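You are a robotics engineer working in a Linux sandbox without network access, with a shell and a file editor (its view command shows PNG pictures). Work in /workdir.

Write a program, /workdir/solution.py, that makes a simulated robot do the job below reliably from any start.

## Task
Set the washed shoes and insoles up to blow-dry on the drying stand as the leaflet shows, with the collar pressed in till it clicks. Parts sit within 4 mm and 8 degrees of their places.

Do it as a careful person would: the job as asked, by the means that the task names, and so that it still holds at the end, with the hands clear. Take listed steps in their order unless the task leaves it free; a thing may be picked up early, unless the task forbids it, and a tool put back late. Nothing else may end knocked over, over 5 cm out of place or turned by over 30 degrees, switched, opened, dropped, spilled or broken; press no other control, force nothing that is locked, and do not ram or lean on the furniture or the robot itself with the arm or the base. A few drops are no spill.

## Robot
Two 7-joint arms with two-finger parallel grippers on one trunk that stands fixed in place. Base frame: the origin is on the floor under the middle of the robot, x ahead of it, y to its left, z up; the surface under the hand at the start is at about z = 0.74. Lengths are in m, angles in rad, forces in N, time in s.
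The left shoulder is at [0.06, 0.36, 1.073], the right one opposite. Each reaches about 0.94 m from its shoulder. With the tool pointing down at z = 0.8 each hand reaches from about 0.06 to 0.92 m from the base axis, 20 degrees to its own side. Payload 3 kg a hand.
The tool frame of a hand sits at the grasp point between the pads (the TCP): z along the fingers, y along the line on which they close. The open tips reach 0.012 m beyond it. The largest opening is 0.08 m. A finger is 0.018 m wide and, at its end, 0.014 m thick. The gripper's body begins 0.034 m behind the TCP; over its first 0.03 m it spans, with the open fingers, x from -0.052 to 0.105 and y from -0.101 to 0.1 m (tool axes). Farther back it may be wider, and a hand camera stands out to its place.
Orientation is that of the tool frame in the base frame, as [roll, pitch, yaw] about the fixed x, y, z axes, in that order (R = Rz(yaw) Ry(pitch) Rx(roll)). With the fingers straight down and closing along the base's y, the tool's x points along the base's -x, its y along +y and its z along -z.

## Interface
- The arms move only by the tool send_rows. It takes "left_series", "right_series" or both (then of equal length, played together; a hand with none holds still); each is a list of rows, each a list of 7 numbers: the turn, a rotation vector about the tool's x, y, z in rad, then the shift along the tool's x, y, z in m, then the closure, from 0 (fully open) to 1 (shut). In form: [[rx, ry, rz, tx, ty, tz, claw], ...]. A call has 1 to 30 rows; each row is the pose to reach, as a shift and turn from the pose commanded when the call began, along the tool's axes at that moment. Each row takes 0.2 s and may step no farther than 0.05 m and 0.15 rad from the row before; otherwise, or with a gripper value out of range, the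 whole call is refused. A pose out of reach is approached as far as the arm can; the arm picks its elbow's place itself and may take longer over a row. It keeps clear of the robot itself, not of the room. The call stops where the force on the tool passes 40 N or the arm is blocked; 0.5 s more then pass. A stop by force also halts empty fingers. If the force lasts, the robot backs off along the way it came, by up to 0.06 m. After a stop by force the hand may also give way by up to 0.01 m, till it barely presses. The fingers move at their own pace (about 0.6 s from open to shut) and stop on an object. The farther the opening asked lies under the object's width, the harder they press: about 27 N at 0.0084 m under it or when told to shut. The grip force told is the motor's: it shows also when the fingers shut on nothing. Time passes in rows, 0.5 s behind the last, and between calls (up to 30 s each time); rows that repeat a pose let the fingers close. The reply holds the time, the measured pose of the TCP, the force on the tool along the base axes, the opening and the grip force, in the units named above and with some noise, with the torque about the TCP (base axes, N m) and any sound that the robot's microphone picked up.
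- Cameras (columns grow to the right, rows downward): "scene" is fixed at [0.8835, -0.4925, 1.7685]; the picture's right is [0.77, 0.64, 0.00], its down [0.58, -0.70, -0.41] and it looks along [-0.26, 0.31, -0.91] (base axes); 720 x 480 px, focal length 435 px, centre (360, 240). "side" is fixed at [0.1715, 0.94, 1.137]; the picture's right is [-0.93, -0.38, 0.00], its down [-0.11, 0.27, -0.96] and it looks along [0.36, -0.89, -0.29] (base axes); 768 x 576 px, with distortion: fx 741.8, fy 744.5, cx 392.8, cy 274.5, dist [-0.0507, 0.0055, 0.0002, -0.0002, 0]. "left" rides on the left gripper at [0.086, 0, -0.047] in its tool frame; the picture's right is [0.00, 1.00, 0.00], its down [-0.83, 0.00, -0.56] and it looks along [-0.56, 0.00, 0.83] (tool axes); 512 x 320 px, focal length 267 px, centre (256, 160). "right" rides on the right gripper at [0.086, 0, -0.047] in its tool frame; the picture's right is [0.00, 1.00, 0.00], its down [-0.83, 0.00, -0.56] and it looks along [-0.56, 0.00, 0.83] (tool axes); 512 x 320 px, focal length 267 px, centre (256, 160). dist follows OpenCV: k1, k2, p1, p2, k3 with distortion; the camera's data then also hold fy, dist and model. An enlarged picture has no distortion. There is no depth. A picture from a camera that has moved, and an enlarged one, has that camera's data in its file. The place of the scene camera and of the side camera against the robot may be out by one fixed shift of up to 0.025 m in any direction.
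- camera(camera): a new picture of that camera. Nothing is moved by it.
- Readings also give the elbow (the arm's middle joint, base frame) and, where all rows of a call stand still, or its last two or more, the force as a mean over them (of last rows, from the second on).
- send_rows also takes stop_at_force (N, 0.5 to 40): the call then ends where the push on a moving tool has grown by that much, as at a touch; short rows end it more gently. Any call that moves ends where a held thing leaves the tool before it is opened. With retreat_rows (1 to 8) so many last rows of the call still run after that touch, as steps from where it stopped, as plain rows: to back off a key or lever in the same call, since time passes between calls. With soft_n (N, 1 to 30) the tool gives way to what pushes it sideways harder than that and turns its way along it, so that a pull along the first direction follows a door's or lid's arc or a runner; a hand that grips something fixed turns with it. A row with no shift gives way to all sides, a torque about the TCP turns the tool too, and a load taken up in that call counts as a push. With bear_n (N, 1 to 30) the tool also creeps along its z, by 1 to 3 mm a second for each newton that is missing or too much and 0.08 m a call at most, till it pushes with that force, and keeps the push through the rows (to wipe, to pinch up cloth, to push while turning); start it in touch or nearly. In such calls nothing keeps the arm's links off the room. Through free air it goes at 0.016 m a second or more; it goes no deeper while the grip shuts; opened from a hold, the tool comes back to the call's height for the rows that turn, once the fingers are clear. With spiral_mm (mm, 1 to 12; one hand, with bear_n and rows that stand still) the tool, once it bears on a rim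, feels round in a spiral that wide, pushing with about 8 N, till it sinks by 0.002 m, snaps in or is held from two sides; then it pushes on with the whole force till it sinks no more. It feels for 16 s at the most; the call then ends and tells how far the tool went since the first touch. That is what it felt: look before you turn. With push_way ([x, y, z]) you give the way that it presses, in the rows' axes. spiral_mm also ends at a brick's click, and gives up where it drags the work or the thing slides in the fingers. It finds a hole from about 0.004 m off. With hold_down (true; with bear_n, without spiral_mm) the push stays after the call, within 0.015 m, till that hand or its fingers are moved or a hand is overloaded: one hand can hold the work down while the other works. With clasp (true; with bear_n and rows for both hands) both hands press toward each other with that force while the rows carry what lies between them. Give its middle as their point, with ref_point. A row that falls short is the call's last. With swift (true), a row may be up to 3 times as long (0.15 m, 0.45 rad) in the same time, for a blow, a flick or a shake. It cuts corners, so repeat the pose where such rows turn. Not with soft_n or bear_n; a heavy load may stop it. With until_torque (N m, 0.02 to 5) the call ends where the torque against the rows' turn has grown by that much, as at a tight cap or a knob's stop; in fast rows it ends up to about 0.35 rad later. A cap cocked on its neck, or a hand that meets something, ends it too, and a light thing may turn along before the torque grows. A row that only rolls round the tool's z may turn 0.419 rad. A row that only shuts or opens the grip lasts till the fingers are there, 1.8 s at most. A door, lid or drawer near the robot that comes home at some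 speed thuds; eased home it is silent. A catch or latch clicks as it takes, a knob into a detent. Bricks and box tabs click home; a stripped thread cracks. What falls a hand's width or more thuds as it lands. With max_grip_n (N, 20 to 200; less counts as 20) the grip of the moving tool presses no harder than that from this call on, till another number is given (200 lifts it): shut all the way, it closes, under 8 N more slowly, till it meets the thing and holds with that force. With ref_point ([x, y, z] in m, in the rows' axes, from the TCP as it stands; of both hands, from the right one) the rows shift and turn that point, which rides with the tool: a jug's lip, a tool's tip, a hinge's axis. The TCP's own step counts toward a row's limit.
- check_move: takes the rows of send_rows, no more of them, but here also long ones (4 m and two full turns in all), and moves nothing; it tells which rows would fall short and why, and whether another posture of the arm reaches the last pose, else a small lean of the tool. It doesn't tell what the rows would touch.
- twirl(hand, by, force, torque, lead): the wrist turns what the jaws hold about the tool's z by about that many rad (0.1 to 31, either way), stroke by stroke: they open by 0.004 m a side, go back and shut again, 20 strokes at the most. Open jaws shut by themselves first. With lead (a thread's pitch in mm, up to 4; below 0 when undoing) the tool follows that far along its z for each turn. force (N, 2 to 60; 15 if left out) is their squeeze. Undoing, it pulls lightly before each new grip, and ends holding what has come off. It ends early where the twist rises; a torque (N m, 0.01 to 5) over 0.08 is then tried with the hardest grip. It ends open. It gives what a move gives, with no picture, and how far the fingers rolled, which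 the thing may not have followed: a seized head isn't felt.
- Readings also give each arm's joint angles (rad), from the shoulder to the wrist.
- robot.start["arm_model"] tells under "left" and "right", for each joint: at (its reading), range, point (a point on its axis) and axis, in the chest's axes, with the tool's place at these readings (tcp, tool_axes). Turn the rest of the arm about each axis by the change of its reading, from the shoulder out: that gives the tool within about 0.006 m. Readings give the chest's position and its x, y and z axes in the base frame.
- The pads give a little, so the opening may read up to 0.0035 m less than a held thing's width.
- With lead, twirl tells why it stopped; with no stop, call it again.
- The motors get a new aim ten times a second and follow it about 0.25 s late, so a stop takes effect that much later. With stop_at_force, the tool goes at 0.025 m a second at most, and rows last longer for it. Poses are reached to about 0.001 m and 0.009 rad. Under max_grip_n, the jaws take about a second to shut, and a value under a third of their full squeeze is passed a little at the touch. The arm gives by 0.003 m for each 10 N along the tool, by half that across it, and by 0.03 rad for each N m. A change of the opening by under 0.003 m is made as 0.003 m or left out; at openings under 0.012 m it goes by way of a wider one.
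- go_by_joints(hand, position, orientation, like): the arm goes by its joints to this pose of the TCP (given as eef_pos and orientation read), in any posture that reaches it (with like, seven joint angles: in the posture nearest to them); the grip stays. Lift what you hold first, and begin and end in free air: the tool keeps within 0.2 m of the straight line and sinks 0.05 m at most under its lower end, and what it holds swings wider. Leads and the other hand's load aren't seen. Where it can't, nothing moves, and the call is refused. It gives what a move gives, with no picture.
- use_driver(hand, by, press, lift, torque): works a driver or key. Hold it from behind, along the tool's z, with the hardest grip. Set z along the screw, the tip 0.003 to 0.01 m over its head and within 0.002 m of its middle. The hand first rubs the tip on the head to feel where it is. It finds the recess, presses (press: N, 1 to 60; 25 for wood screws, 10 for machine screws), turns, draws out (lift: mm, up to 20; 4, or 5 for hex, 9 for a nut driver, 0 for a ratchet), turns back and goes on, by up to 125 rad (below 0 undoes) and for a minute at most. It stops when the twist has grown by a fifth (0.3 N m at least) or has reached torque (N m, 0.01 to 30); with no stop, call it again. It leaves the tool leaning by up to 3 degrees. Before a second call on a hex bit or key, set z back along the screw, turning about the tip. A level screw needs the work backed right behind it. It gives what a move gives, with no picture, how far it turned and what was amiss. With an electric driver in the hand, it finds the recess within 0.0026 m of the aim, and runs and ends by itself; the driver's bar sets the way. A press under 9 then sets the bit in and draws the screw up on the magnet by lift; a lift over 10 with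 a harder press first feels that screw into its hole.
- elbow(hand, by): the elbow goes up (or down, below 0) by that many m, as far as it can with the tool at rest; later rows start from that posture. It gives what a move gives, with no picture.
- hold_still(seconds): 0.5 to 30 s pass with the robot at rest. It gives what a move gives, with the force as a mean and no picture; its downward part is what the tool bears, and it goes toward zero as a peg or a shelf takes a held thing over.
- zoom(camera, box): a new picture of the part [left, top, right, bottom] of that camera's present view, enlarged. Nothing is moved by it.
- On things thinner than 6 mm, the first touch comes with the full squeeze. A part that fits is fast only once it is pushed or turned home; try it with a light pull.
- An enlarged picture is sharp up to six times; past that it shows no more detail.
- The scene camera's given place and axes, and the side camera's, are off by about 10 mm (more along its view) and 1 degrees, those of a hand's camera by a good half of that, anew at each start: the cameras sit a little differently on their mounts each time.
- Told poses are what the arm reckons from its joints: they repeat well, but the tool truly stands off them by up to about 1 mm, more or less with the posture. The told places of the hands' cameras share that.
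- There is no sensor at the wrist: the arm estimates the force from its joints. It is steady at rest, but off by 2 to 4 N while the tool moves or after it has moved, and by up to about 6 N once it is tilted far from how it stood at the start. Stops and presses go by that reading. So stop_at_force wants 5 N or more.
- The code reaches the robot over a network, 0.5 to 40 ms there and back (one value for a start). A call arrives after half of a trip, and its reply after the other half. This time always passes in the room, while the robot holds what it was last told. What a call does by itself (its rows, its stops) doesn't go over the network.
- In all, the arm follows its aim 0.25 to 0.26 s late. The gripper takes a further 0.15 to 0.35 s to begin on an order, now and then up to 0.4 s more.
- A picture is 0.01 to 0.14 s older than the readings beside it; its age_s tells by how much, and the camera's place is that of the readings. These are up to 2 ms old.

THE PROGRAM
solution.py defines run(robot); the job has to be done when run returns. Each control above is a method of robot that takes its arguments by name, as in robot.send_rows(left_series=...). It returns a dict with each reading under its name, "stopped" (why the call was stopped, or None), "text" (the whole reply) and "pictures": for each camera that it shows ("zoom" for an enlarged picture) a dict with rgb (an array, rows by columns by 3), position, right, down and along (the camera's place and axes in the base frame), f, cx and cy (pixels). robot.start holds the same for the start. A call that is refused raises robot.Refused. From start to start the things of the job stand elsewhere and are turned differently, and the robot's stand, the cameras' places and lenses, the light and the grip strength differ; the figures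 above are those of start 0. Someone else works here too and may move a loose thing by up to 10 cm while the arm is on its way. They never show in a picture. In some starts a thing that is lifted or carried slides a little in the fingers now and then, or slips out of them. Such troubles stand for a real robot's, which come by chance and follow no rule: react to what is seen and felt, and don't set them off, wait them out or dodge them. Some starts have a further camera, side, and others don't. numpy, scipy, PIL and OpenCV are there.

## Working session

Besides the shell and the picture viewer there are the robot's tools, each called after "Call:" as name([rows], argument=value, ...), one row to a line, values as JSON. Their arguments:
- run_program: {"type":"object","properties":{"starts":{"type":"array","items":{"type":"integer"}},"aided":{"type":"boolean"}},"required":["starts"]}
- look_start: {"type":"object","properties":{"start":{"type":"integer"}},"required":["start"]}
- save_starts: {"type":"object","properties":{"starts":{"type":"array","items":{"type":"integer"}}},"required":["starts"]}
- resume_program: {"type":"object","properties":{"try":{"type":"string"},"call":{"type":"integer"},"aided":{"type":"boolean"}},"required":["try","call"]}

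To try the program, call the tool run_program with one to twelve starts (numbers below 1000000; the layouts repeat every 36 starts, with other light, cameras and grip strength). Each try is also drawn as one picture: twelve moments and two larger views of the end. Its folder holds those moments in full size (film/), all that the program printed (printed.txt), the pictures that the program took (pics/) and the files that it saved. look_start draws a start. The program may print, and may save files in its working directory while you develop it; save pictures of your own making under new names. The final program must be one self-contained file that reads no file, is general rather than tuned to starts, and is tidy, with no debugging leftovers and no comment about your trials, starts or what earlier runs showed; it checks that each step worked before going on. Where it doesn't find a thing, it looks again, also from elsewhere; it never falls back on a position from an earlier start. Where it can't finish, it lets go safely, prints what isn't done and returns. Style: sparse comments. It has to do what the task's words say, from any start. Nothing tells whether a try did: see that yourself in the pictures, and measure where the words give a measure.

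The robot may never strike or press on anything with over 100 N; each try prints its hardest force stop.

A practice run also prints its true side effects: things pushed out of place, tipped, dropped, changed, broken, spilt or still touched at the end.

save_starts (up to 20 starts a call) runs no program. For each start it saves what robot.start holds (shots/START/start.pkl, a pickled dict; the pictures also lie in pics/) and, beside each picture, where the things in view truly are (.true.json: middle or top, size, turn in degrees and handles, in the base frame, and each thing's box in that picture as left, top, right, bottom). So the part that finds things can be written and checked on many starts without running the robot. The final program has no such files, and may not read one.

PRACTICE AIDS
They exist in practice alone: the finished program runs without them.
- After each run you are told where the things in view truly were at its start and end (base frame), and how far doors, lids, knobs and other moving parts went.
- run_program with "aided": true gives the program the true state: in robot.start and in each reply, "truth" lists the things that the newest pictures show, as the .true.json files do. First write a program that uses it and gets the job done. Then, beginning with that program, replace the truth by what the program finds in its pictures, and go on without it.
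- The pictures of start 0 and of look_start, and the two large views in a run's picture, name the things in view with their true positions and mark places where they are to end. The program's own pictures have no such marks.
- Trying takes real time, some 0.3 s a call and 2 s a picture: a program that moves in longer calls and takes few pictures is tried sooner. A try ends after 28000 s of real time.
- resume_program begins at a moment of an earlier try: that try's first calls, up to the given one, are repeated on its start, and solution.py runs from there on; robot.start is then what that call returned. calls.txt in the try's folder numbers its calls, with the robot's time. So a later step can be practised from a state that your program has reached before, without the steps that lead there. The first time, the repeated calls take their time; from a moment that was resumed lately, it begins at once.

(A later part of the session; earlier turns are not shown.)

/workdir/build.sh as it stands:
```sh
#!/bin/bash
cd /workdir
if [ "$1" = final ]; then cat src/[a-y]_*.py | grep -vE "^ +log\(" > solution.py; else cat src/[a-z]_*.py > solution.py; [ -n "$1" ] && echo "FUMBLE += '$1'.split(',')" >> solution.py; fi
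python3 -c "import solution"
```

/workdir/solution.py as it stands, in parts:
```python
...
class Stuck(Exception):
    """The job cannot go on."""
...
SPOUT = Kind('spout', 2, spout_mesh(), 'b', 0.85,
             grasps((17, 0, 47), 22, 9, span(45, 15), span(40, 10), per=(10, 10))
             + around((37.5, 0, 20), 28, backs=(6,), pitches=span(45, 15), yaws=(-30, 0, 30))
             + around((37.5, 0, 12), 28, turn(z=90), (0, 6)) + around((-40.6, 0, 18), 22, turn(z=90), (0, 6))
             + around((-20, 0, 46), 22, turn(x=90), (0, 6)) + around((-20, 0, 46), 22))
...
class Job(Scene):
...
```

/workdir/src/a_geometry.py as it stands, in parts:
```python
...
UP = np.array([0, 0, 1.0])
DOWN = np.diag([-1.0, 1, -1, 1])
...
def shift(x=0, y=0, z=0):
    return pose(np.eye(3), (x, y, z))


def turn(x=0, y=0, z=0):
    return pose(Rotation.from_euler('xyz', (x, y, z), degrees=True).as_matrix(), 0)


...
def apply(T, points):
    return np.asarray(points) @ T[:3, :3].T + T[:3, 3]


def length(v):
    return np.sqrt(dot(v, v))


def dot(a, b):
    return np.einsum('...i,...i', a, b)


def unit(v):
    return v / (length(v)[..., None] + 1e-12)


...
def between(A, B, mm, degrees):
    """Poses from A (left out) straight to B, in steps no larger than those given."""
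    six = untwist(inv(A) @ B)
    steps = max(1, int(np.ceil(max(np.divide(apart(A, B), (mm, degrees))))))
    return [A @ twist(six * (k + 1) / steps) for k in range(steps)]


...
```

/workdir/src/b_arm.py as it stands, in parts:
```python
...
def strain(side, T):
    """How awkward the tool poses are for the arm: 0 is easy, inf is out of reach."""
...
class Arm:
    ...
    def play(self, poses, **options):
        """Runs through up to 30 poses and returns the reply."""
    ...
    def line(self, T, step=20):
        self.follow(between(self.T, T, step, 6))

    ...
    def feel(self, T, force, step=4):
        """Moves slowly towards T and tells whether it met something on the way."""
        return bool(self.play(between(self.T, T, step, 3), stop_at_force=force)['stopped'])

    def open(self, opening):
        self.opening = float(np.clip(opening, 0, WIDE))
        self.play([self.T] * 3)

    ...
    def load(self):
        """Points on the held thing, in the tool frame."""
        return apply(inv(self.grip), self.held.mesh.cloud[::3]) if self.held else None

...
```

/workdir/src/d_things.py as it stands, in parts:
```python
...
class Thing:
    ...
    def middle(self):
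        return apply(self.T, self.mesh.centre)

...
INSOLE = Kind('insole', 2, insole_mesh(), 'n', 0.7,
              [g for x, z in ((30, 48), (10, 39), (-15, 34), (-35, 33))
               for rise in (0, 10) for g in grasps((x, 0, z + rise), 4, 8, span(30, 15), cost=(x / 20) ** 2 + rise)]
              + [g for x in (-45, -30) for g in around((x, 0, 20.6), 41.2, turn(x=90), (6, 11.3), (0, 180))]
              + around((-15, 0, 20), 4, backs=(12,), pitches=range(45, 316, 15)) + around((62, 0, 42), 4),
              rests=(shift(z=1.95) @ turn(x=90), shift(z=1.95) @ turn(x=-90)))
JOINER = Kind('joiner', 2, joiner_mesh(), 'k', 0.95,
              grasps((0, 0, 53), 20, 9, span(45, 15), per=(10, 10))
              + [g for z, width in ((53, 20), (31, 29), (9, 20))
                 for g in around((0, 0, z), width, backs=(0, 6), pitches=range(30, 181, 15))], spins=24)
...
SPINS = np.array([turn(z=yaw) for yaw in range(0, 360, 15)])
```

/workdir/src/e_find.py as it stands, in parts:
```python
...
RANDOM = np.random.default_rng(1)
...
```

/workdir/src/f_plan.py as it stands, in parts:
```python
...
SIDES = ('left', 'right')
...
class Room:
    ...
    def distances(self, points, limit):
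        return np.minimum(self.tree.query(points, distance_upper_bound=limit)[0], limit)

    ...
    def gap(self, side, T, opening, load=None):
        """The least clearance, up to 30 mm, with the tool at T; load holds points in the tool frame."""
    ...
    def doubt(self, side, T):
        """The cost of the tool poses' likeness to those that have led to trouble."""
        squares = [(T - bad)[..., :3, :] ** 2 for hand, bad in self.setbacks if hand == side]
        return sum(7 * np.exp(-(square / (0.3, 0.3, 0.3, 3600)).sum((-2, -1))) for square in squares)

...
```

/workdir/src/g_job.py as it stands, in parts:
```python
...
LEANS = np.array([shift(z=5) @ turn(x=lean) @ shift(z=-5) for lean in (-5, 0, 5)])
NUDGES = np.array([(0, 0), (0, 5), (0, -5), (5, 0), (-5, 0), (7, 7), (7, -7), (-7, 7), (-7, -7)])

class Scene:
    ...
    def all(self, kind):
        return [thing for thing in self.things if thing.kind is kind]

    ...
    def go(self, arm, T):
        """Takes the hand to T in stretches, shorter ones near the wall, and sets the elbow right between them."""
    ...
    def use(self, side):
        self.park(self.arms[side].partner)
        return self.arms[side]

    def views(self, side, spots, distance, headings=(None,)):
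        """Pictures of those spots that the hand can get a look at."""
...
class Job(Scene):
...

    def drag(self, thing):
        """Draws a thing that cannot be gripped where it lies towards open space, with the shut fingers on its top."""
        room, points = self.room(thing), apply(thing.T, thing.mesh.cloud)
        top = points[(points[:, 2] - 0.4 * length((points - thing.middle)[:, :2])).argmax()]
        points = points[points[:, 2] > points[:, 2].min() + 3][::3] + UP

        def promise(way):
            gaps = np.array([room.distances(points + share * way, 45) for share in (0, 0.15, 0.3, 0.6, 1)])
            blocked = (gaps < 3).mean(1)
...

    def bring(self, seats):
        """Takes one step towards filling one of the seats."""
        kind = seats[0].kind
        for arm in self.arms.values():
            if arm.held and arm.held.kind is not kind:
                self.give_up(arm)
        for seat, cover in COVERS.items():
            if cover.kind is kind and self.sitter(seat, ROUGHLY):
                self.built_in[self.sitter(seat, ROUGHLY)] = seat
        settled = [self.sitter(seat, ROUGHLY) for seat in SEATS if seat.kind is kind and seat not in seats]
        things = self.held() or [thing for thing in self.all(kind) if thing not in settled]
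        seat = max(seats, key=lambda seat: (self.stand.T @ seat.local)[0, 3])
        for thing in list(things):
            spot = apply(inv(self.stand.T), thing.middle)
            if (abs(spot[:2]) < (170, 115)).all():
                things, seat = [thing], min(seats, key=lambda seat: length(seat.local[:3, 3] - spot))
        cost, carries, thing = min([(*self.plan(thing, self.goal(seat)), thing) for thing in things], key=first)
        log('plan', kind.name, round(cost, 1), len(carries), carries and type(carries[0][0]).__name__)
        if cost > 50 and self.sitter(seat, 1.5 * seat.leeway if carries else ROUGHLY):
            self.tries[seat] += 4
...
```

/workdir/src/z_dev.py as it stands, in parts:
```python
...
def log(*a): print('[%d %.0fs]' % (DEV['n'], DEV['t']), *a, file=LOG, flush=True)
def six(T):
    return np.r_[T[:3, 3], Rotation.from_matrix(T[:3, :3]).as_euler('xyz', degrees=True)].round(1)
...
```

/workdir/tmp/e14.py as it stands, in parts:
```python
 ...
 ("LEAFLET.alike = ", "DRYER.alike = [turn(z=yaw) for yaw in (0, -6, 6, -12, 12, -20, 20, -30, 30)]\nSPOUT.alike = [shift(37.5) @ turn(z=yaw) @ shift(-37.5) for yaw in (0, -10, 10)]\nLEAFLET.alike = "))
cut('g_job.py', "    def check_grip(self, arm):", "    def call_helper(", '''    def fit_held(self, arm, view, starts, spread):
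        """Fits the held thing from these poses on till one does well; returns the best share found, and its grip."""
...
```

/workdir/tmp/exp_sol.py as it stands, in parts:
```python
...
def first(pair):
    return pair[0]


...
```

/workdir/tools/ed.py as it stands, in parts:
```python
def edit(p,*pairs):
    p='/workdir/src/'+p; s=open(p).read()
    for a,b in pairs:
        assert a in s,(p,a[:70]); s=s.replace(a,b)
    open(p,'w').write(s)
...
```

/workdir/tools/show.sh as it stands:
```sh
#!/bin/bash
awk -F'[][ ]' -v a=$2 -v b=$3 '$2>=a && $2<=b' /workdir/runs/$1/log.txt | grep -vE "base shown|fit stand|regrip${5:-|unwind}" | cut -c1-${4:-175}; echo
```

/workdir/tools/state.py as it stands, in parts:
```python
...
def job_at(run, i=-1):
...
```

```bash
cd /workdir; cp -r src bak/src12; for s in 114 115 124; do echo == $s; grep -nE -A4 "DRAG" runs/059_start$s/log.txt | grep -E "DRAG|rows" | cut -c1-230 | head -40; done
```

```text
== 114
125:[248 354s] DRAG left [597. 229.   4.] [-23. -39.   0.] [597.3 228.8  21.9   0.    0.  -60. ]
126-[251 366s]   rows {'stop_at_force': 6} F [-0.1 -0.3  2.4] gap 0.0 STOP stopped in row 15 (left hand): FORCE []
127-[252 368s]   rows {'bear_n': 6, 'stop_at_force': 15} F [0.4 0.5 1.1] gap 0.0 STOP stopped in row 10 (left hand): the force on the tool passed its limit at 40 N (the readings are from after the stop); the commanded pose is now 
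141:[281 411s] DRAG left [749. 466.   4.] [-12. -43.   0.] [749.4 465.6  21.9   0.    0.  -30. ]
142-[284 422s]   rows {'stop_at_force': 6} F [ 0.5 -0.7  1.8] gap 0.0 STOP stopped in row 15 (left hand): FORCE []
143-[285 426s]   rows {'bear_n': 6, 'stop_at_force': 15} F [0.3 2.1 5.5] gap 0.0 STOP  []
163:[318 479s] DRAG left [551. 301.   4.] [ -0. -45.   0.] [551.1 300.8  21.9   0.    0.    0. ]
164-[321 489s]   rows {'stop_at_force': 6} F [-0.4 -0.4  1.1] gap 0.0 STOP stopped in row 15 (left hand): FORCE []
165-[322 492s]   rows {'bear_n': 6, 'stop_at_force': 15} F [-1.2  2.3  5. ] gap 0.0 STOP  []
177:[352 538s] DRAG left [739. 422.   4.] [-39. -23.   0.] [738.7 422.   21.9   0.    0.  -90. ]
178-[356 552s]   rows {'stop_at_force': 6} F [ 0.  -0.6  1.7] gap 0.0 STOP stopped in row 15 (left hand): FORCE []
179-[357 556s]   rows {'bear_n': 6, 'stop_at_force': 15} F [2.7 0.6 4.7] gap 0.0 STOP  []
197:[388 604s] DRAG left [552. 255.   4.] [-12. -43.   0.] [ 551.9  255.3   21.9    0.     0.  -120. ]
199-[393 620s]   rows {'stop_at_force': 6} F [-0.3  0.2  1.7] gap 0.0 STOP stopped in row 15 (left hand): FORCE []
200-[394 623s]   rows {'bear_n': 6, 'stop_at_force': 15} F [-0.3  3.1  8.6] gap 0.0 STOP  []
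388:[824 1199s] DRAG right [ 924. -350.   29.] [-43.  12.   0.] [ 919.2 -349.9   45.4    0.    25.   180. ]
436:[923 1325s] DRAG right [ 909. -343.   28.] [-22.  39.   0.] [ 904.7 -340.1   45.1    0.    25.   150. ]
439-[939 1346s]   rows {'stop_at_force': 6} F [0.2 0.2 1.5] gap 0.0 STOP stopped in row 15 (right hand): FORCE []
440-[940 1350s]   rows {'bear_n': 6, 'stop_at_force': 15} F [ 0.7 -1.1  2.9] gap 0.0 STOP  []
476:[1014 1443s] DRAG right [ 909. -343.   28.] [-32.  32.   0.] [ 903.7 -343.    45.1    0.    25.   180. ]
480-[1032 1466s]   rows {'stop_at_force': 6} F [-0.2 -1.1  1.4] gap 0.0 STOP stopped in row 15 (right hand): FORCE []
== 115
103:[239 356s] DRAG left [712. 446.   4.] [-23. -39.   0.] [712.2 445.6  21.9   0.    0.  -30. ]
104-[242 365s]   rows {'stop_at_force': 6} F [0.5 0.7 1.7] gap 0.0 STOP stopped in row 15 (left hand): FORCE []
105-[243 369s]   rows {'bear_n': 6, 'stop_at_force': 15} F [1.9 2.4 4.6] gap 0.0 STOP  []
123:[278 423s] DRAG left [507. 427.   4.] [ 12. -43.   0.] [506.7 427.2  21.9   0.    0.  -30. ]
124-[281 435s]   rows {'stop_at_force': 6} F [1.2 1.3 2.8] gap 0.0 STOP stopped in row 15 (left hand): FORCE []
125-[282 438s]   rows {'bear_n': 6, 'stop_at_force': 15} F [-0.4  1.8  4.6] gap 0.0101 STOP stopped in row 16 (left hand): the force on the tool passed its limit at 40 N (the readings are from after the stop); the commanded pose i
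138:[320 501s] DRAG left [689. 408.   4.] [-12. -43.   0.] [689.  408.2  21.9   0.    0.  -90. ]
139-[323 510s]   rows {'stop_at_force': 6} F [1.3 1.  1.2] gap 0.0 STOP stopped in row 15 (left hand): FORCE []
140-[324 513s]   rows {'bear_n': 6, 'stop_at_force': 15} F [0.3 3.4 5.6] gap 0.0 STOP  []
156:[355 559s] DRAG left [535. 514.   4.] [ 12. -43.   0.] [534.6 513.8  21.9   0.    0.   30. ]
157-[358 572s]   rows {'stop_at_force': 6} F [0.7 2.  2.5] gap 0.0 STOP stopped in row 15 (left hand): FORCE []
158-[359 575s]   rows {'bear_n': 6, 'stop_at_force': 15} F [0.3 2.7 5.6] gap 0.0 STOP  []
171:[399 640s] DRAG left [677. 365.   4.] [-23. -39.   0.] [677.3 365.3  21.9   0.    0.   30. ]
172-[402 650s]   rows {'stop_at_force': 6} F [0.3 1.  2.2] gap 0.0 STOP stopped in row 15 (left hand): FORCE []
173-[403 653s]   rows {'bear_n': 6, 'stop_at_force': 15} F [0.8 2.  7.1] gap 0.0 STOP  []
186:[435 700s] DRAG left [546. 471.   4.] [-12. -43.   0.] [545.9 470.9  21.9   0.    0.  -90. ]
187-[439 713s]   rows {'stop_at_force': 6} F [0.2 0.8 2.9] gap 0.0 STOP stopped in row 15 (left hand): FORCE []
188-[440 717s]   rows {'bear_n': 6, 'stop_at_force': 15} F [1.7 2.7 6.9] gap 0.0 STOP  []
201:[476 777s] DRAG left [655. 327.   4.] [ 39. -23.   0.] [654.5 327.   21.9   0.    0.  -30. ]
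202-[479 786s]   rows {'stop_at_force': 6} F [ 1.6 -0.9  2. ] gap 0.0 STOP stopped in row 16 (left hand): FORCE []
203-[480 790s]   rows {'bear_n': 6, 'stop_at_force': 15} F [-0.1  1.4  5.6] gap 0.0 STOP  []
217:[511 837s] DRAG left [534. 428.   4.] [-12. -43.   0.] [ 534.2  428.2   21.9    0.     0.  -150. ]
218-[515 851s]   rows {'stop_at_force': 6} F [ 1.6 -0.3  0.1] gap 0.0 STOP stopped in row 15 (left hand): FORCE []
219-[516 855s]   rows {'bear_n': 6, 'stop_at_force': 15} F [1.8 2.1 5.4] gap 0.0 STOP  []
231:[546 897s] DRAG left [694. 305.   4.] [-45.   0.   0.] [ 694.2  304.9   21.9    0.     0.  -150. ]
233-[551 913s]   rows {'stop_at_force': 6} F [0.9 0.5 1.5] gap 0.0 STOP stopped in row 15 (left hand): FORCE []
234-[552 916s]   rows {'bear_n': 6, 'stop_at_force': 15} F [2.3 1.5 5.5] gap 0.0 STOP  []
246:[582 958s] DRAG left [523. 384.   4.] [-12. -43.   0.] [522.9 384.3  21.9   0.    0.   60. ]
247-[585 970s]   rows {'stop_at_force': 6} F [1.5 0.4 1.8] gap 0.0 STOP stopped in row 15 (left hand): FORCE []
248-[586 973s]   rows {'bear_n': 6, 'stop_at_force': 15} F [0.6 2.7 4.3] gap 0.0 STOP  []
259:[616 1021s] DRAG left [651. 305.   4.] [-43. -12.   0.] [651.2 304.8  21.9   0.    0.  -90. ]
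260-[620 1034s]   rows {'stop_at_force': 6} F [0.9 0.  1.3] gap 0.0 STOP stopped in row 15 (left hand): FORCE []
261-[621 1037s]   rows {'bear_n': 6, 'stop_at_force': 15} F [ 2.9 -0.3  5.9] gap 0.0 STOP  []
274:[653 1084s] DRAG left [511. 342.   4.] [-12. -43.   0.] [511.2 341.7  21.9   0.    0.  -90. ]
275-[657 1097s]   rows {'stop_at_force': 6} F [1.7 0.1 1.3] gap 0.0 STOP stopped in row 15 (left hand): FORCE []
276-[658 1101s]   rows {'bear_n': 6, 'stop_at_force': 15} F [1.5 1.  5.4] gap 0.0 STOP  []
288:[688 1144s] DRAG left [609. 293.   4.] [-12. -43.   0.] [608.8 293.5  21.9   0.    0.   60. ]
289-[691 1155s]   rows {'stop_at_force': 6} F [ 0.7 -1.1  0.7] gap 0.0 STOP stopped in row 15 (left hand): FORCE []
290-[692 1158s]   rows {'bear_n': 6, 'stop_at_force': 15} F [1.5 2.6 4. ] gap 0.0 STOP  []
303:[725 1208s] DRAG left [500. 297.   4.] [-23. -39.   0.] [499.5 297.3  21.9   0.    0.    0. ]
== 124
283:[525 787s] DRAG right [ 814. -273.   29.] [32. 32.  0.] [ 814.3 -272.6   47.     0.     0.    60. ]
284-[529 797s]   rows {'stop_at_force': 6} F [-0.4  1.1  1.3] gap 0.0 STOP stopped in row 15 (right hand): FORCE []
285-[530 801s]   rows {'bear_n': 6, 'stop_at_force': 15} F [-1.7 -1.5  1.3] gap 0.0 STOP  []
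313:[563 849s] DRAG right [ 822. -259.   29.] [39. 22.  0.] [ 816.5 -259.4   45.7    0.    25.   180. ]
314-[565 861s]   rows {'stop_at_force': 6} F [ 1.  -0.8  1.3] gap 0.0 STOP stopped in row 15 (right hand): FORCE []
315-[566 863s]   rows {'bear_n': 6, 'stop_at_force': 15} F [-0.1 -1.3  2. ] gap 0.0001 STOP stopped in row 9 (right hand): the force on the tool passed its limit at 40 N (the readings are from after the stop); the commanded pose i
```

```bash
cd /workdir; ls runs/059_start114 | head -50; ls runs/059_start114/film; tools/show.sh 059_start114 700 1100 150 | grep -vE "fit|find" | head -70
```

```text
calls.txt
film
film.png
fit_090_shoe.jpg
fit_092_shoe.jpg
fit_099_shoe.jpg
fit_104_stand.jpg
fit_105_shoe.jpg
fit_110_stand.jpg
fit_111_shoe.jpg
fit_119_stand.jpg
fit_120_shoe.jpg
fit_124_shoe.jpg
fit_126_shoe.jpg
fit_133_shoe.jpg
fit_137_stand.jpg
fit_138_shoe.jpg
fit_143_stand.jpg
fit_144_shoe.jpg
fit_150_shoe.jpg
fit_153_stand.jpg
fit_154_shoe.jpg
fit_157_insole.jpg
fit_159_insole.jpg
fit_166_insole.jpg
fit_203_insole.jpg
fit_205_insole.jpg
fit_212_insole.jpg
fit_434_insole.jpg
fit_436_insole.jpg
fit_447_insole.jpg
fit_452_insole.jpg
fit_455_insole.jpg
fit_456_insole.jpg
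fit_462_insole.jpg
fit_485_stand.jpg
fit_486_insole.jpg
fit_496_insole.jpg
fit_496_stand.jpg
fit_502_insole.jpg
fit_503_insole.jpg
fit_503_stand.jpg
fit_513_stand.jpg
fit_515_stand.jpg
fit_530_insole.jpg
fit_532_insole.jpg
fit_543_insole.jpg
fit_549_insole.jpg
fit_559_insole.jpg
fit_560_insole.jpg
00_0s.png
01_73s.png
02_122s.png
03_252s.png
04_501s.png
05_764s.png
06_943s.png
07_1293s.png
08_1770s.png
09_2293s.png
10_2542s.png
11_2711s.png
[710 1044s] FLIP
[710 1044s] FLIP
[733 1069s] FLIP
[733 1069s] FLIP
[751 1095s] plan joiner 46.6 1 Handover
[755 1108s] TAKE right joiner grasp [  6.   0.   9. 180. -90.   0.] opening 38 tool [588.5  38.3  20.4   6.1  -0.1 -41.9]
[770 1126s]   open right 0 -> gap 18.9 F [-0.7 -0.8  2.8] q [ 0.47  0.79  0.17  1.81 -0.21  0.46  1.5 ]
[771 1126s]  grip joiner q 0.83 delta [-0.7  0.1  0.2  0.  -0.7 -0.2]
[784 1148s]   open left 0 -> gap 19.2 F [-2.8  1.   2. ] q [ 0.18  0.55  0.18  1.74  0.82  1.58 -2.39]
[786 1149s]   open right 38 -> gap 37.8 F [-1.3 -0.5  2.6] q [ 0.67  0.21 -0.    2.54 -0.07 -0.31  0.04]
[798 1164s] plan joiner 13.5 1 InHand
[798 1164s] PUT [830.7  60.7  18.    0.    0.  179.9] tool [832.1  60.8  70.   -0.  -14.1  -0.2] F [-1.1 -0.7  1.9]
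[816 1186s] touch: left 0.3
[817 1188s]   rows {'bear_n': 10} F [-0.2  0.3  9.9] gap 0.0192 STOP  []
[817 1188s] put: left 0.3
[818 1190s]   open left 31.2 -> gap 31.0 F [ 0.7 -0.1  1.8] q [ 0.39  1.18 -0.02  0.94 -0.11  0.8   0.46]
[821 1193s] placed [ -0.3   0.3   0.   -0.   -0.  -90. ] [0.4 0. ] truth-est [-0.9 -0.1 -0. ] tilt 0/0
[821 1193s] plan joiner inf 0 []
[824 1199s] DRAG right [ 924. -350.   29.] [-43.  12.   0.] [ 919.2 -349.9   45.4    0.    25.   180. ]
[844 1224s]   rows {'stop_at_force': 6} F [ 0.9 -0.7  1.7] gap 0.0 STOP stopped in row 15 (right hand): FORCE []
[845 1228s]   rows {'bear_n': 6, 'stop_at_force': 15} F [ 1.1 -0.7  0.7] gap 0.0 STOP  []
[846 1229s] MISHAP there is no way to bring the joiner to its place
[861 1247s] TRUTH off pipe joiner 414.2 [ 911. -344.   14.] -11.0 90
[875 1260s] FLIP
[875 1260s] FLIP
[898 1284s] FLIP
[898 1284s] FLIP
[898 1284s] FLIP
[919 1314s] plan joiner inf 0 []
[923 1325s] DRAG right [ 909. -343.   28.] [-22.  39.   0.] [ 904.7 -340.1   45.1    0.    25.   150. ]
[939 1346s]   rows {'stop_at_force': 6} F [0.2 0.2 1.5] gap 0.0 STOP stopped in row 15 (right hand): FORCE []
[940 1350s]   rows {'bear_n': 6, 'stop_at_force': 15} F [ 0.7 -1.1  2.9] gap 0.0 STOP  []
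[941 1351s] MISHAP there is no way to bring the joiner to its place
[966 1379s] FLIP
[989 1404s] FLIP
[989 1404s] FLIP
[989 1404s] FLIP
[1010 1433s] plan joiner inf 0 []
[1014 1443s] DRAG right [ 909. -343.   28.] [-32.  32.   0.] [ 903.7 -343.    45.1    0.    25.   180. ]
[1032 1466s]   rows {'stop_at_force': 6} F [-0.2 -1.1  1.4] gap 0.0 STOP stopped in row 15 (right hand): FORCE []
[1033 1470s]   rows {'bear_n': 6, 'stop_at_force': 15} F [ 1.1 -1.2  1.6] gap 0.0 STOP  []
[1034 1471s] MISHAP there is no way to bring the joiner to its place
[1046 1487s] TRUTH off pipe joiner 411.9 [ 907. -342.   15.] -33.0 90
[1061 1502s] FLIP
[1061 1502s] FLIP
[1084 1526s] FLIP
[1084 1526s] FLIP
[1084 1526s] FLIP
```

View /workdir/runs/059_start114/film/08_1770s.png

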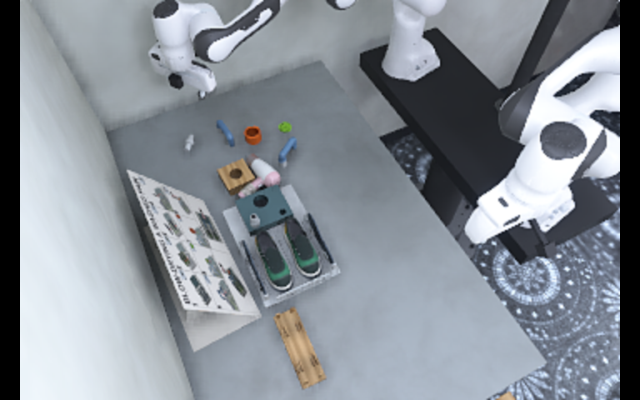

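```bash
cd /workdir; cat > tmp/t1.py <<'E'
from tools.state import *
job=job_at('059_start114')
print(vars(job.table))
for t in job.things: print(t.kind.name, six(t.T), t.middle.round())
E
./build.sh; ./py tmp/t1.py; cat py; cat tools/off.py
```

```text
{'front': np.float64(310.0), 'back': np.float64(1140.0), 'right': np.float64(-530.0), 'left': np.float64(750.0)}
leaflet [1027.2  107.     0.     0.     0.   -87.4] [1028.  107.  132.]
stand [786.7 129.   -0.    0.   -0.  -90.2] [787. 129.  21.]
dryer holder [ 815.9 -136.6    0.     0.     0.     4.1] [ 816. -137.   18.]
insole rack [866.7 430.4  -0.   -0.    0.  -92.3] [867. 430.  20.]
shoe [831.8 187.9  12.    0.   -0.  -90.3] [832. 187.  46.]
shoe [742.9 188.4  12.    0.   -0.  -92.2] [743. 188.  46.]
spout [ 629.2 -153.5    0.     0.    -0.    37.1] [ 629. -154.   29.]
spout [ 783.8 -321.     0.     0.     0.   -83.7] [ 784. -321.   29.]
cartridge [ 587.4 -270.8   -0.    -0.     0.  -120. ] [ 587. -271.   11.]
collar [ 704.6 -269.9   -0.     0.     0.   -48.3] [ 705. -270.   20.]
dryer [ 747.8 -181.7   20.   -84.7    5.9   13.8] [ 773. -104.   22.]
insole [686.1 191.2  12.    3.4   0.  -90. ] [684. 191.  43.]
insole [891.2 187.8  12.    5.8   0.  -89.9] [888. 188.  43.]
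joiner [830.9  61.5  18.    0.    0.  179.8] [831.  62.  49.]
joiner [ 923.6 -315.7   14.2  -90.1   11.5  147.3] [ 907. -342.   14.]
#!/bin/bash
cd /workdir; PYTHONPATH=/workdir:$PYTHONPATH exec python3 "$@"
import sys; sys.path.insert(0,'/workdir')
import pickle,warnings; warnings.filterwarnings('ignore')
import solution as S
from solution import *
S.log=lambda *a: print(*a)
BYNAME={k.name:k for k in NAMES.values()}
class FArm: pass
def load(run,sel=lambda d:True,mount='last'):
    D=pickle.load(open(f'/workdir/runs/{run}/views.pkl','rb')); arms={}
    for side in SIDES:
        a=arms[side]=FArm(); a.side=side; a.held=None
        ms=[d['mount'] for d in D if d['side']==side]; a.mount=ms[-1] if mount=='last' and ms else np.eye(4)
    for side in SIDES:
        p=arms[side].partner=FArm(); p.T=shift(z=-5000); p.gap=80
    V=[]
    for i,d in enumerate(D):
        d['i']=i
        if not sel(d): continue
        a=arms[d['side']]; a.T=d['T']; a.gap=d['gap']
        v=View(a,dict(rgb=cv2.imdecode(np.frombuffer(d['png'],np.uint8),1),f=d['f'],cx=d['cx'],cy=d['cy'])); v.d=d; V.append(v)
    return arms,V
def things_of(v): return [Thing(BYNAME[n],T.copy()) for n,T,h in v.d['things']]
```

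```bash
cd /workdir; cat > tmp/e1.py <<'E'
from tools.ed import *
cut('g_job.py','    def drag(self, thing):','    def bring(self',
'''    def drags(self, thing):
        """The clear ways to move a thing towards open space with the shut fingers, the best first.

        Each gives the hand, its pose, the shift, and whether it bears on the top rather than pushes from behind.
        """
        whole, room, cloud = self.room(), self.room(thing), apply(thing.T, thing.mesh.cloud)
        top = cloud[(cloud[:, 2] - 0.4 * length((cloud - thing.middle)[:, :2])).argmax()]
        points = cloud[cloud[:, 2] > cloud[:, 2].min() + 3][::3] + UP

        def promise(way):
            gaps = np.array([room.distances(points + share * way, 45) for share in (0, 0.1, 0.25, 0.5, 0.75, 1)])
            blocked = (gaps < 3).mean(1)
            return (gaps[-1].mean() - 150 * (blocked.max() - blocked[0]) - length(top + way - (560, 0, 0)) / 12
                    + RANDOM.normal())

        def clear(room, side, poses):
            return all(np.isfinite(strain(side, T)) and room.gap(side, T, 0) > 2.5 for T in poses)

        ways = sorted((far * spin[:3, 0] for spin in SPINS for far in (45, 90, 135)), key=promise, reverse=True)
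        for on_top, way in itertools.product((top[2] < 12, True), ways[:10]):
            behind = thing.middle + unit(way) * (dot(cloud - thing.middle, unit(way)).min() - 25)
            poses = shift(*top + 7 * UP if on_top else (*behind[:2], max(top[2] - 25, 7))) @ FINGERTIPS
            options = sorted((cost + 6 * (1 + T[2, 2]), side, k) for side in SIDES for k, (T, cost) in enumerate(
                zip(poses, strain(side, poses) + room.doubt(side, poses))) if np.isfinite(cost))
            for _, side, k in options:
                down = [shift(z=z) @ poses[k] for z in (0, 15, 30, 50)]
                along = [shift(*share * way) @ down[0] for share in (0.25, 0.5, 0.75, 1)] + [shift(*way) @ down[-1]]
                if clear(whole, side, down) and clear(room, side, along):
                    yield side, poses[k], way, on_top

    def drag(self, thing):
        for side, T, way, on_top in itertools.islice(self.drags(thing), 1):
            arm = self.use(side)
            log('DRAG', side, thing.middle.round(), way.round(), on_top, six(T @ DOWN))
            self.aim, arm.opening = (side, T), 0
            self.go(arm, shift(z=50) @ T)
            if arm.feel(shift(z=-15 * on_top) @ T, 6) == on_top:
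                T = shift(z=-2 * on_top) @ arm.T
                arm.play([T, T, *between(T, shift(*way) @ T, 5, 3)], stop_at_force=18)
                log('  dragged', (arm.T - T)[:3, 3], arm.force, arm.gap)
                thing.T = shift(*(arm.T - T)[:2, 3]) @ thing.T
            arm.line(shift(z=50) @ arm.T)

''')
edit('g_job.py',('''NUDGES = ''','''FINGERTIPS = np.array([spin @ turn(y=tilt) @ shift(-10 * (tilt > 0), 0, 12) @ DOWN @ turn(z=flip)
                       for spin in SPINS[::2] for tilt in (0, 25, 45) for flip in (0, 90, 180, 270)])
NUDGES = '''),
('''        seat = max(seats, key=lambda seat: (self.stand''','''        things.sort(key=lambda thing: length(thing.middle - (560, 0, 0)))
        seat = max(seats, key=lambda seat: (self.stand'''))
E
./py tmp/e1.py; ./build.sh; cat > tmp/t1.py <<'E'
from tools.state import *
import time
for run,n,kind in (('059_start114',2000,JOINER),('059_start114',247,INSOLE),('059_start115',238,INSOLE),('059_start124',524,JOINER),('059_start124',562,JOINER)):
    D=pickle.load(open(f'/workdir/runs/{run}/views.pkl','rb'))
    i=max(k for k,d in enumerate(D) if d['n']<=n+8 and len(d['things'])==15)
    job=job_at(run,i)
    for t in job.all(kind):
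        if t.T[2,2]<0.5:
            t0=time.time(); o=next(job.drags(t),None)
            print(run,t.middle.round(),o and (o[0],six(o[1]@DOWN),o[2].round(),o[3]),round(time.time()-t0,1))
E
./py tmp/t1.py
```

```text
059_start114 [ 907. -342.   14.] ('right', array([ 910.9, -397. ,   22.1,    0. ,   25. ,  180. ]), array([  0., 135.,   0.]), np.False_) 0.2
059_start114 [600. 228.   2.] ('left', array([597.6, 226.8,  22.9,   0. ,   0. , -60. ]), array([ -35., -130.,    0.]), np.True_) 0.2
059_start114 [751. 467.   2.] ('left', array([749.4, 465.6,  22.9,   0. ,   0. , -30. ]), array([-78., -45.,   0.]), np.True_) 0.1
059_start115 [714. 445.   2.] ('left', array([712.2, 445.6,  22.9,   0. ,   0. , -30. ]), array([ -68., -117.,    0.]), np.True_) 0.1
059_start115 [509. 427.   2.] ('left', array([507.4, 427.1,  22.9,   0. ,   0. , -30. ]), array([  -0., -135.,    0.]), np.True_) 0.1
059_start124 [ 816. -272.   15.] ('right', array([ 818.3, -272.6,   51.1,    0. ,   25. ,  180. ]), array([45., 78.,  0.]), True) 5.1
059_start124 [ 824. -258.   14.] ('right', array([ 775.5, -286.3,   19. ,    0. ,    0. ,  120. ]), array([39., 22.,  0.]), np.False_) 0.8
```

```bash
cd /workdir; cat > tmp/tail.py <<'E'
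_next = Job.next_seats
def next_seats(s):
    r = _next(s)
    if r and r[0].kind is SPOUT: raise Stuck('test over')
    return r
Job.next_seats = next_seats
E
./build.sh insole,insole,joiner,joiner; cat tmp/tail.py >> solution.py; python3 -c "import solution"
```

```text
(no output)
```

Call:
run_program(starts=[114,115,124,116,117,120], aided=true)

```text
start 114: the program ran to its end; ended at 2320 s after 1337 calls; force stops 2, the hardest at 40 N; side effects: none; picture: runs/060_start114/film.png
truly, at the start (base frame, m): drying stand middle [0.788, 0.128, 0.761], turned -90.0 degrees; washed green shoe middle [0.615, 0.445, 0.774], turned 117.0 degrees; washed insole middle [0.844, 0.431, 0.782], turned -93.0 degrees; pipe joiner middle [0.701, -0.4, 0.771], turned -39.0 degrees; air spout middle [0.629, -0.154, 0.768], turned 37.0 degrees; washed green shoe middle [0.755, 0.417, 0.774], turned -97.0 degrees; washed insole middle [0.884, 0.43, 0.782], turned -93.0 degrees; pipe joiner middle [0.498, -0.044, 0.771], turned -168.0 degrees; air spout middle [0.789, -0.318, 0.768], turned -76.0 degrees; scent cartridge middle [0.588, -0.271, 0.751], turned 68.0 degrees; travel hair dryer middle [0.774, -0.106, 0.762], turned 14.0 degrees; dryer collar middle [0.705, -0.27, 0.76], turned -88.0 degrees; wooden dryer holder middle [0.816, -0.137, 0.758], turned -86.0 degrees
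truly, at the end (base frame, m): drying stand middle [0.788, 0.128, 0.761], turned -90.0 degrees; washed green shoe middle [0.832, 0.188, 0.786], turned -90.0 degrees; washed insole middle [0.684, 0.191, 0.784], turned -90.0 degrees; pipe joiner middle [0.631, -0.136, 0.754], turned 175.0 degrees; air spout middle [0.629, -0.154, 0.768], turned 37.0 degrees; washed green shoe middle [0.746, 0.189, 0.786], turned -90.0 degrees; washed insole middle [0.891, 0.192, 0.784], turned -90.0 degrees; pipe joiner middle [0.832, 0.06, 0.789], turned -71.0 degrees; air spout middle [0.789, -0.318, 0.768], turned -76.0 degrees; scent cartridge middle [0.588, -0.271, 0.751], turned 68.0 degrees; travel hair dryer middle [0.774, -0.106, 0.762], turned 14.0 degrees; dryer collar middle [0.705, -0.27, 0.76], turned -88.0 degrees
Cannot go on: there is no way to bring the joiner to its place
Not in place: insole, joiner, spout, spout, cartridge, collar, dryer
sho 2.5/0/0 sho 0.6/0/0 ins 2.6/0/3 ins 3.6/0/4 joi 88.4/0/0 joi 0.5/0/0 spo 282.5/127/0 spo 328.1/127/0 car 334.1/-22/0 col 280.9/0/0 dry 111.9/104/85
real 1394 robot 2320 calls 1336 q3 0.73

start 115: the program ran to its end; ended at 1199 s after 808 calls; force stops 2, the hardest at 40 N; side effects: none; picture: runs/060_start115/film.png
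truly, at the start (base frame, m): drying stand middle [0.753, 0.018, 0.761], turned -91.0 degrees; washed green shoe middle [0.477, 0.273, 0.774], turned 11.0 degrees; washed insole middle [0.869, 0.341, 0.782], turned -85.0 degrees; pipe joiner middle [0.691, -0.467, 0.771], turned 16.0 degrees; air spout middle [0.7, -0.256, 0.768], turned -118.0 degrees; washed green shoe middle [0.674, 0.375, 0.774], turned 54.0 degrees; washed insole middle [0.909, 0.345, 0.782], turned -85.0 degrees; pipe joiner middle [0.56, -0.288, 0.771], turned 100.0 degrees; air spout middle [0.702, -0.346, 0.768], turned -177.0 degrees; scent cartridge middle [0.853, -0.436, 0.751], turned 152.0 degrees; travel hair dryer middle [0.842, -0.312, 0.761], turned 37.0 degrees; dryer collar middle [0.461, -0.159, 0.76], turned -56.0 degrees
truly, at the end (base frame, m): drying stand middle [0.753, 0.018, 0.761], turned -91.0 degrees; washed green shoe middle [0.798, 0.076, 0.786], turned -91.0 degrees; washed insole middle [0.858, 0.078, 0.784], turned -91.0 degrees; pipe joiner middle [0.707, -0.049, 0.789], turned 140.0 degrees; air spout middle [0.7, -0.256, 0.768], turned -118.0 degrees; washed green shoe middle [0.711, 0.078, 0.786], turned -91.0 degrees; washed insole middle [0.651, 0.082, 0.784], turned -91.0 degrees; pipe joiner middle [0.795, -0.051, 0.789], turned -158.0 degrees; air spout middle [0.702, -0.345, 0.768], turned -177.0 degrees; scent cartridge middle [0.853, -0.436, 0.751], turned 152.0 degrees; travel hair dryer middle [0.842, -0.312, 0.761], turned 37.0 degrees; dryer collar middle [0.461, -0.159, 0.76], turned -56.0 degrees
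Cannot go on: test over
Not in place: insole, spout, spout, cartridge, collar, dryer
sho 1.1/0/0 sho 0.7/0/0 ins 1.6/0/3 ins 2.6/0/5 joi 0.2/0/0 joi 0.2/0/0 spo 251.2/-27/0 spo 266.9/-27/0 car 338.7/63/0 col 294.1/0/0 dry 204.6/128/85
real 670 robot 1199 calls 807 q3 1.35

start 124: the program ran to its end; ended at 3317 s after 1910 calls; force stops 0; side effects: none; picture: runs/060_start124/film.png
truly, at the start (base frame, m): drying stand middle [0.642, -0.113, 0.761], turned 175.0 degrees; washed green shoe middle [0.522, 0.156, 0.774], turned 39.0 degrees; washed insole middle [0.82, 0.207, 0.782], turned -88.0 degrees; pipe joiner middle [0.753, -0.321, 0.771], turned -90.0 degrees; air spout middle [0.523, -0.327, 0.768], turned 61.0 degrees; washed green shoe middle [0.697, 0.285, 0.774], turned -88.0 degrees; washed insole middle [0.86, 0.209, 0.782], turned -88.0 degrees; pipe joiner middle [0.813, -0.425, 0.771], turned -36.0 degrees; air spout middle [0.658, -0.304, 0.768], turned 24.0 degrees; scent cartridge middle [0.668, -0.545, 0.751], turned 75.0 degrees; travel hair dryer middle [0.859, -0.524, 0.762], turned -55.0 degrees; dryer collar middle [0.655, -0.445, 0.76], turned -35.0 degrees; wooden insole holder middle [0.841, 0.208, 0.76], turned -88.0 degrees; wooden dryer holder middle [0.838, -0.34, 0.758], turned -90.0 degrees
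truly, at the end (base frame, m): drying stand middle [0.631, -0.101, 0.761], turned 178.0 degrees; washed green shoe middle [0.69, -0.146, 0.786], turned 177.0 degrees; washed insole middle [0.697, 0.001, 0.784], turned 178.0 degrees; pipe joiner middle [0.565, -0.055, 0.789], turned 72.0 degrees; air spout middle [0.523, -0.327, 0.768], turned 61.0 degrees; washed green shoe middle [0.693, -0.059, 0.786], turned 178.0 degrees; washed insole middle [0.691, -0.203, 0.784], turned 178.0 degrees; pipe joiner middle [0.864, -0.045, 0.755], turned 144.0 degrees; air spout middle [0.658, -0.304, 0.768], turned 24.0 degrees; scent cartridge middle [0.668, -0.545, 0.751], turned 75.0 degrees; travel hair dryer middle [0.859, -0.524, 0.762], turned -55.0 degrees; dryer collar middle [0.655, -0.446, 0.76], turned -35.0 degrees
Not in place: insole, joiner, spout, spout, cartridge, collar, dryer
sho 1.2/0/0 sho 0.9/-1/0 ins 2.7/0/5 ins 3.1/0/5 joi 0.5/0/0 joi 87.7/0/0 spo 260.6/-154/0 spo 179.7/-154/0 car 479.3/77/0 col 383.9/0/0 dry 595.1/127/85
real 1688 robot 3317 calls 1909 q3 1.33

start 116: the program ran to its end; ended at 1093 s after 755 calls; force stops 0; side effects: none; picture: runs/060_start116/film.png
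truly, at the start (base frame, m): drying stand middle [0.554, 0.13, 0.761], turned -179.0 degrees; washed green shoe middle [0.357, 0.423, 0.774], turned 146.0 degrees; washed insole middle [0.73, 0.396, 0.782], turned -86.0 degrees; pipe joiner middle [0.509, -0.111, 0.771], turned 98.0 degrees; air spout middle [0.451, -0.227, 0.768], turned -11.0 degrees; washed green shoe middle [0.642, 0.39, 0.774], turned -92.0 degrees; washed insole middle [0.77, 0.398, 0.782], turned -86.0 degrees; pipe joiner middle [0.403, -0.12, 0.771], turned 88.0 degrees; air spout middle [0.588, -0.103, 0.768], turned -55.0 degrees; scent cartridge middle [0.56, -0.239, 0.751], turned -124.0 degrees; travel hair dryer middle [0.731, -0.196, 0.817], turned -102.0 degrees; dryer collar middle [0.673, -0.371, 0.76], turned -40.0 degrees; wooden dryer holder middle [0.74, -0.152, 0.758], turned -102.0 degrees; leaflet middle [0.913, 0.064, 0.873], turned -89.0 degrees; wooden insole holder middle [0.752, 0.397, 0.76], turned -86.0 degrees
truly, at the end (base frame, m): drying stand middle [0.554, 0.13, 0.761], turned -179.0 degrees; washed green shoe middle [0.612, 0.174, 0.786], turned -177.0 degrees; washed insole middle [0.613, 0.235, 0.784], turned -179.0 degrees; pipe joiner middle [0.485, 0.172, 0.789], turned -149.0 degrees; air spout middle [0.451, -0.227, 0.768], turned -11.0 degrees; washed green shoe middle [0.614, 0.088, 0.786], turned -178.0 degrees; washed insole middle [0.619, 0.028, 0.784], turned -179.0 degrees; pipe joiner middle [0.487, 0.085, 0.789], turned 132.0 degrees; air spout middle [0.588, -0.103, 0.768], turned -55.0 degrees; scent cartridge middle [0.56, -0.239, 0.751], turned -124.0 degrees; travel hair dryer middle [0.731, -0.196, 0.817], turned -102.0 degrees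; dryer collar middle [0.673, -0.371, 0.76], turned -40.0 degrees
Cannot go on: test over
Not in place: spout, spout, cartridge, collar, dryer
sho 1.8/2/0 sho 1.0/1/0 ins 1.4/0/3 ins 2.4/0/5 joi 0.7/0/0 joi 0.4/0/0 spo 289.7/124/0 spo 206.7/124/0 car 391.7/55/0 col 558.8/0/0 dry 478.2/77/2
real 643 robot 1093 calls 754 q3 0.77

start 117: the program ran to its end; ended at 929 s after 646 calls; force stops 0; side effects: none; picture: runs/060_start117/film.png
truly, at the start (base frame, m): drying stand middle [0.623, 0.01, 0.761], turned -90.0 degrees; washed green shoe middle [0.513, 0.317, 0.774], turned -99.0 degrees; washed insole middle [0.72, 0.304, 0.782], turned -90.0 degrees; pipe joiner middle [0.744, -0.432, 0.771], turned 26.0 degrees; air spout middle [0.644, -0.254, 0.768], turned 92.0 degrees; washed green shoe middle [0.854, 0.365, 0.774], turned 97.0 degrees; washed insole middle [0.76, 0.303, 0.782], turned -90.0 degrees; pipe joiner middle [0.466, 0.051, 0.771], turned -46.0 degrees; air spout middle [0.434, -0.227, 0.768], turned -82.0 degrees; scent cartridge middle [0.59, -0.424, 0.751], turned 175.0 degrees; travel hair dryer middle [0.733, -0.319, 0.783], turned 127.0 degrees; dryer collar middle [0.518, -0.322, 0.76], turned 58.0 degrees; wooden insole holder middle [0.742, 0.304, 0.76], turned -90.0 degrees; leaflet middle [0.916, 0.015, 0.873], turned -87.0 degrees
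truly, at the end (base frame, m): drying stand middle [0.623, 0.01, 0.761], turned -90.0 degrees; washed green shoe middle [0.667, 0.07, 0.786], turned -90.0 degrees; washed insole middle [0.519, 0.07, 0.784], turned -90.0 degrees; pipe joiner middle [0.667, -0.058, 0.789], turned 150.0 degrees; air spout middle [0.645, -0.254, 0.768], turned 93.0 degrees; washed green shoe middle [0.58, 0.071, 0.786], turned -90.0 degrees; washed insole middle [0.727, 0.07, 0.784], turned -90.0 degrees; pipe joiner middle [0.579, -0.058, 0.789], turned 39.0 degrees; air spout middle [0.434, -0.227, 0.768], turned -82.0 degrees; scent cartridge middle [0.59, -0.424, 0.751], turned 175.0 degrees; travel hair dryer middle [0.733, -0.319, 0.783], turned 127.0 degrees; dryer collar middle [0.518, -0.322, 0.76], turned 58.0 degrees
Cannot go on: test over
Not in place: spout, spout, cartridge, collar, dryer
sho 2.4/0/0 sho 1.0/0/0 ins 1.1/0/5 ins 3.0/0/4 joi 0.3/0/0 joi 0.7/0/0 spo 249.1/-177/0 spo 242.0/-177/0 car 304.7/85/0 col 229.1/0/0 dry 202.7/-143/85
real 583 robot 929 calls 645 q3 0.73

start 120: the program ran to its end; ended at 921 s after 634 calls; force stops 0; side effects: none; picture: runs/060_start120/film.png
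truly, at the start (base frame, m): drying stand middle [0.765, 0.013, 0.761], turned -85.0 degrees; washed green shoe middle [0.459, 0.228, 0.774], turned -28.0 degrees; washed insole middle [0.814, 0.31, 0.782], turned -90.0 degrees; pipe joiner middle [0.574, 0.115, 0.771], turned -91.0 degrees; air spout middle [0.592, -0.325, 0.768], turned -48.0 degrees; washed green shoe middle [0.643, 0.312, 0.774], turned -89.0 degrees; washed insole middle [0.854, 0.309, 0.782], turned -90.0 degrees; pipe joiner middle [0.63, -0.233, 0.771], turned 101.0 degrees; air spout middle [0.487, -0.419, 0.768], turned -57.0 degrees; scent cartridge middle [0.749, -0.208, 0.751], turned -77.0 degrees; travel hair dryer middle [0.532, -0.104, 0.761], turned -150.0 degrees; dryer collar middle [0.728, -0.367, 0.76], turned 41.0 degrees; wooden insole holder middle [0.835, 0.31, 0.76], turned -90.0 degrees; wooden dryer holder middle [0.838, -0.24, 0.758], turned -90.0 degrees
truly, at the end (base frame, m): drying stand middle [0.765, 0.013, 0.761], turned -85.0 degrees; washed green shoe middle [0.716, 0.07, 0.786], turned -85.0 degrees; washed insole middle [0.661, 0.067, 0.784], turned -85.0 degrees; pipe joiner middle [0.815, -0.051, 0.789], turned -151.0 degrees; air spout middle [0.592, -0.325, 0.768], turned -48.0 degrees; washed green shoe middle [0.804, 0.078, 0.786], turned -84.0 degrees; washed insole middle [0.86, 0.082, 0.784], turned -85.0 degrees; pipe joiner middle [0.728, -0.058, 0.789], turned 139.0 degrees; air spout middle [0.487, -0.419, 0.768], turned -57.0 degrees; scent cartridge middle [0.749, -0.208, 0.751], turned -77.0 degrees; travel hair dryer middle [0.532, -0.104, 0.761], turned -150.0 degrees; dryer collar middle [0.728, -0.367, 0.76], turned 41.0 degrees
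Cannot go on: test over
Not in place: spout, spout, cartridge, collar, dryer
sho 1.2/0/0 sho 1.7/1/0 ins 3.6/0/5 ins 2.4/0/5 joi 0.8/0/0 joi 0.3/0/0 spo 336.4/37/0 spo 385.5/37/0 car 95.6/8/0 col 255.7/0/0 dry 271.4/-65/85
real 566 robot 921 calls 633 q3 0.96
```

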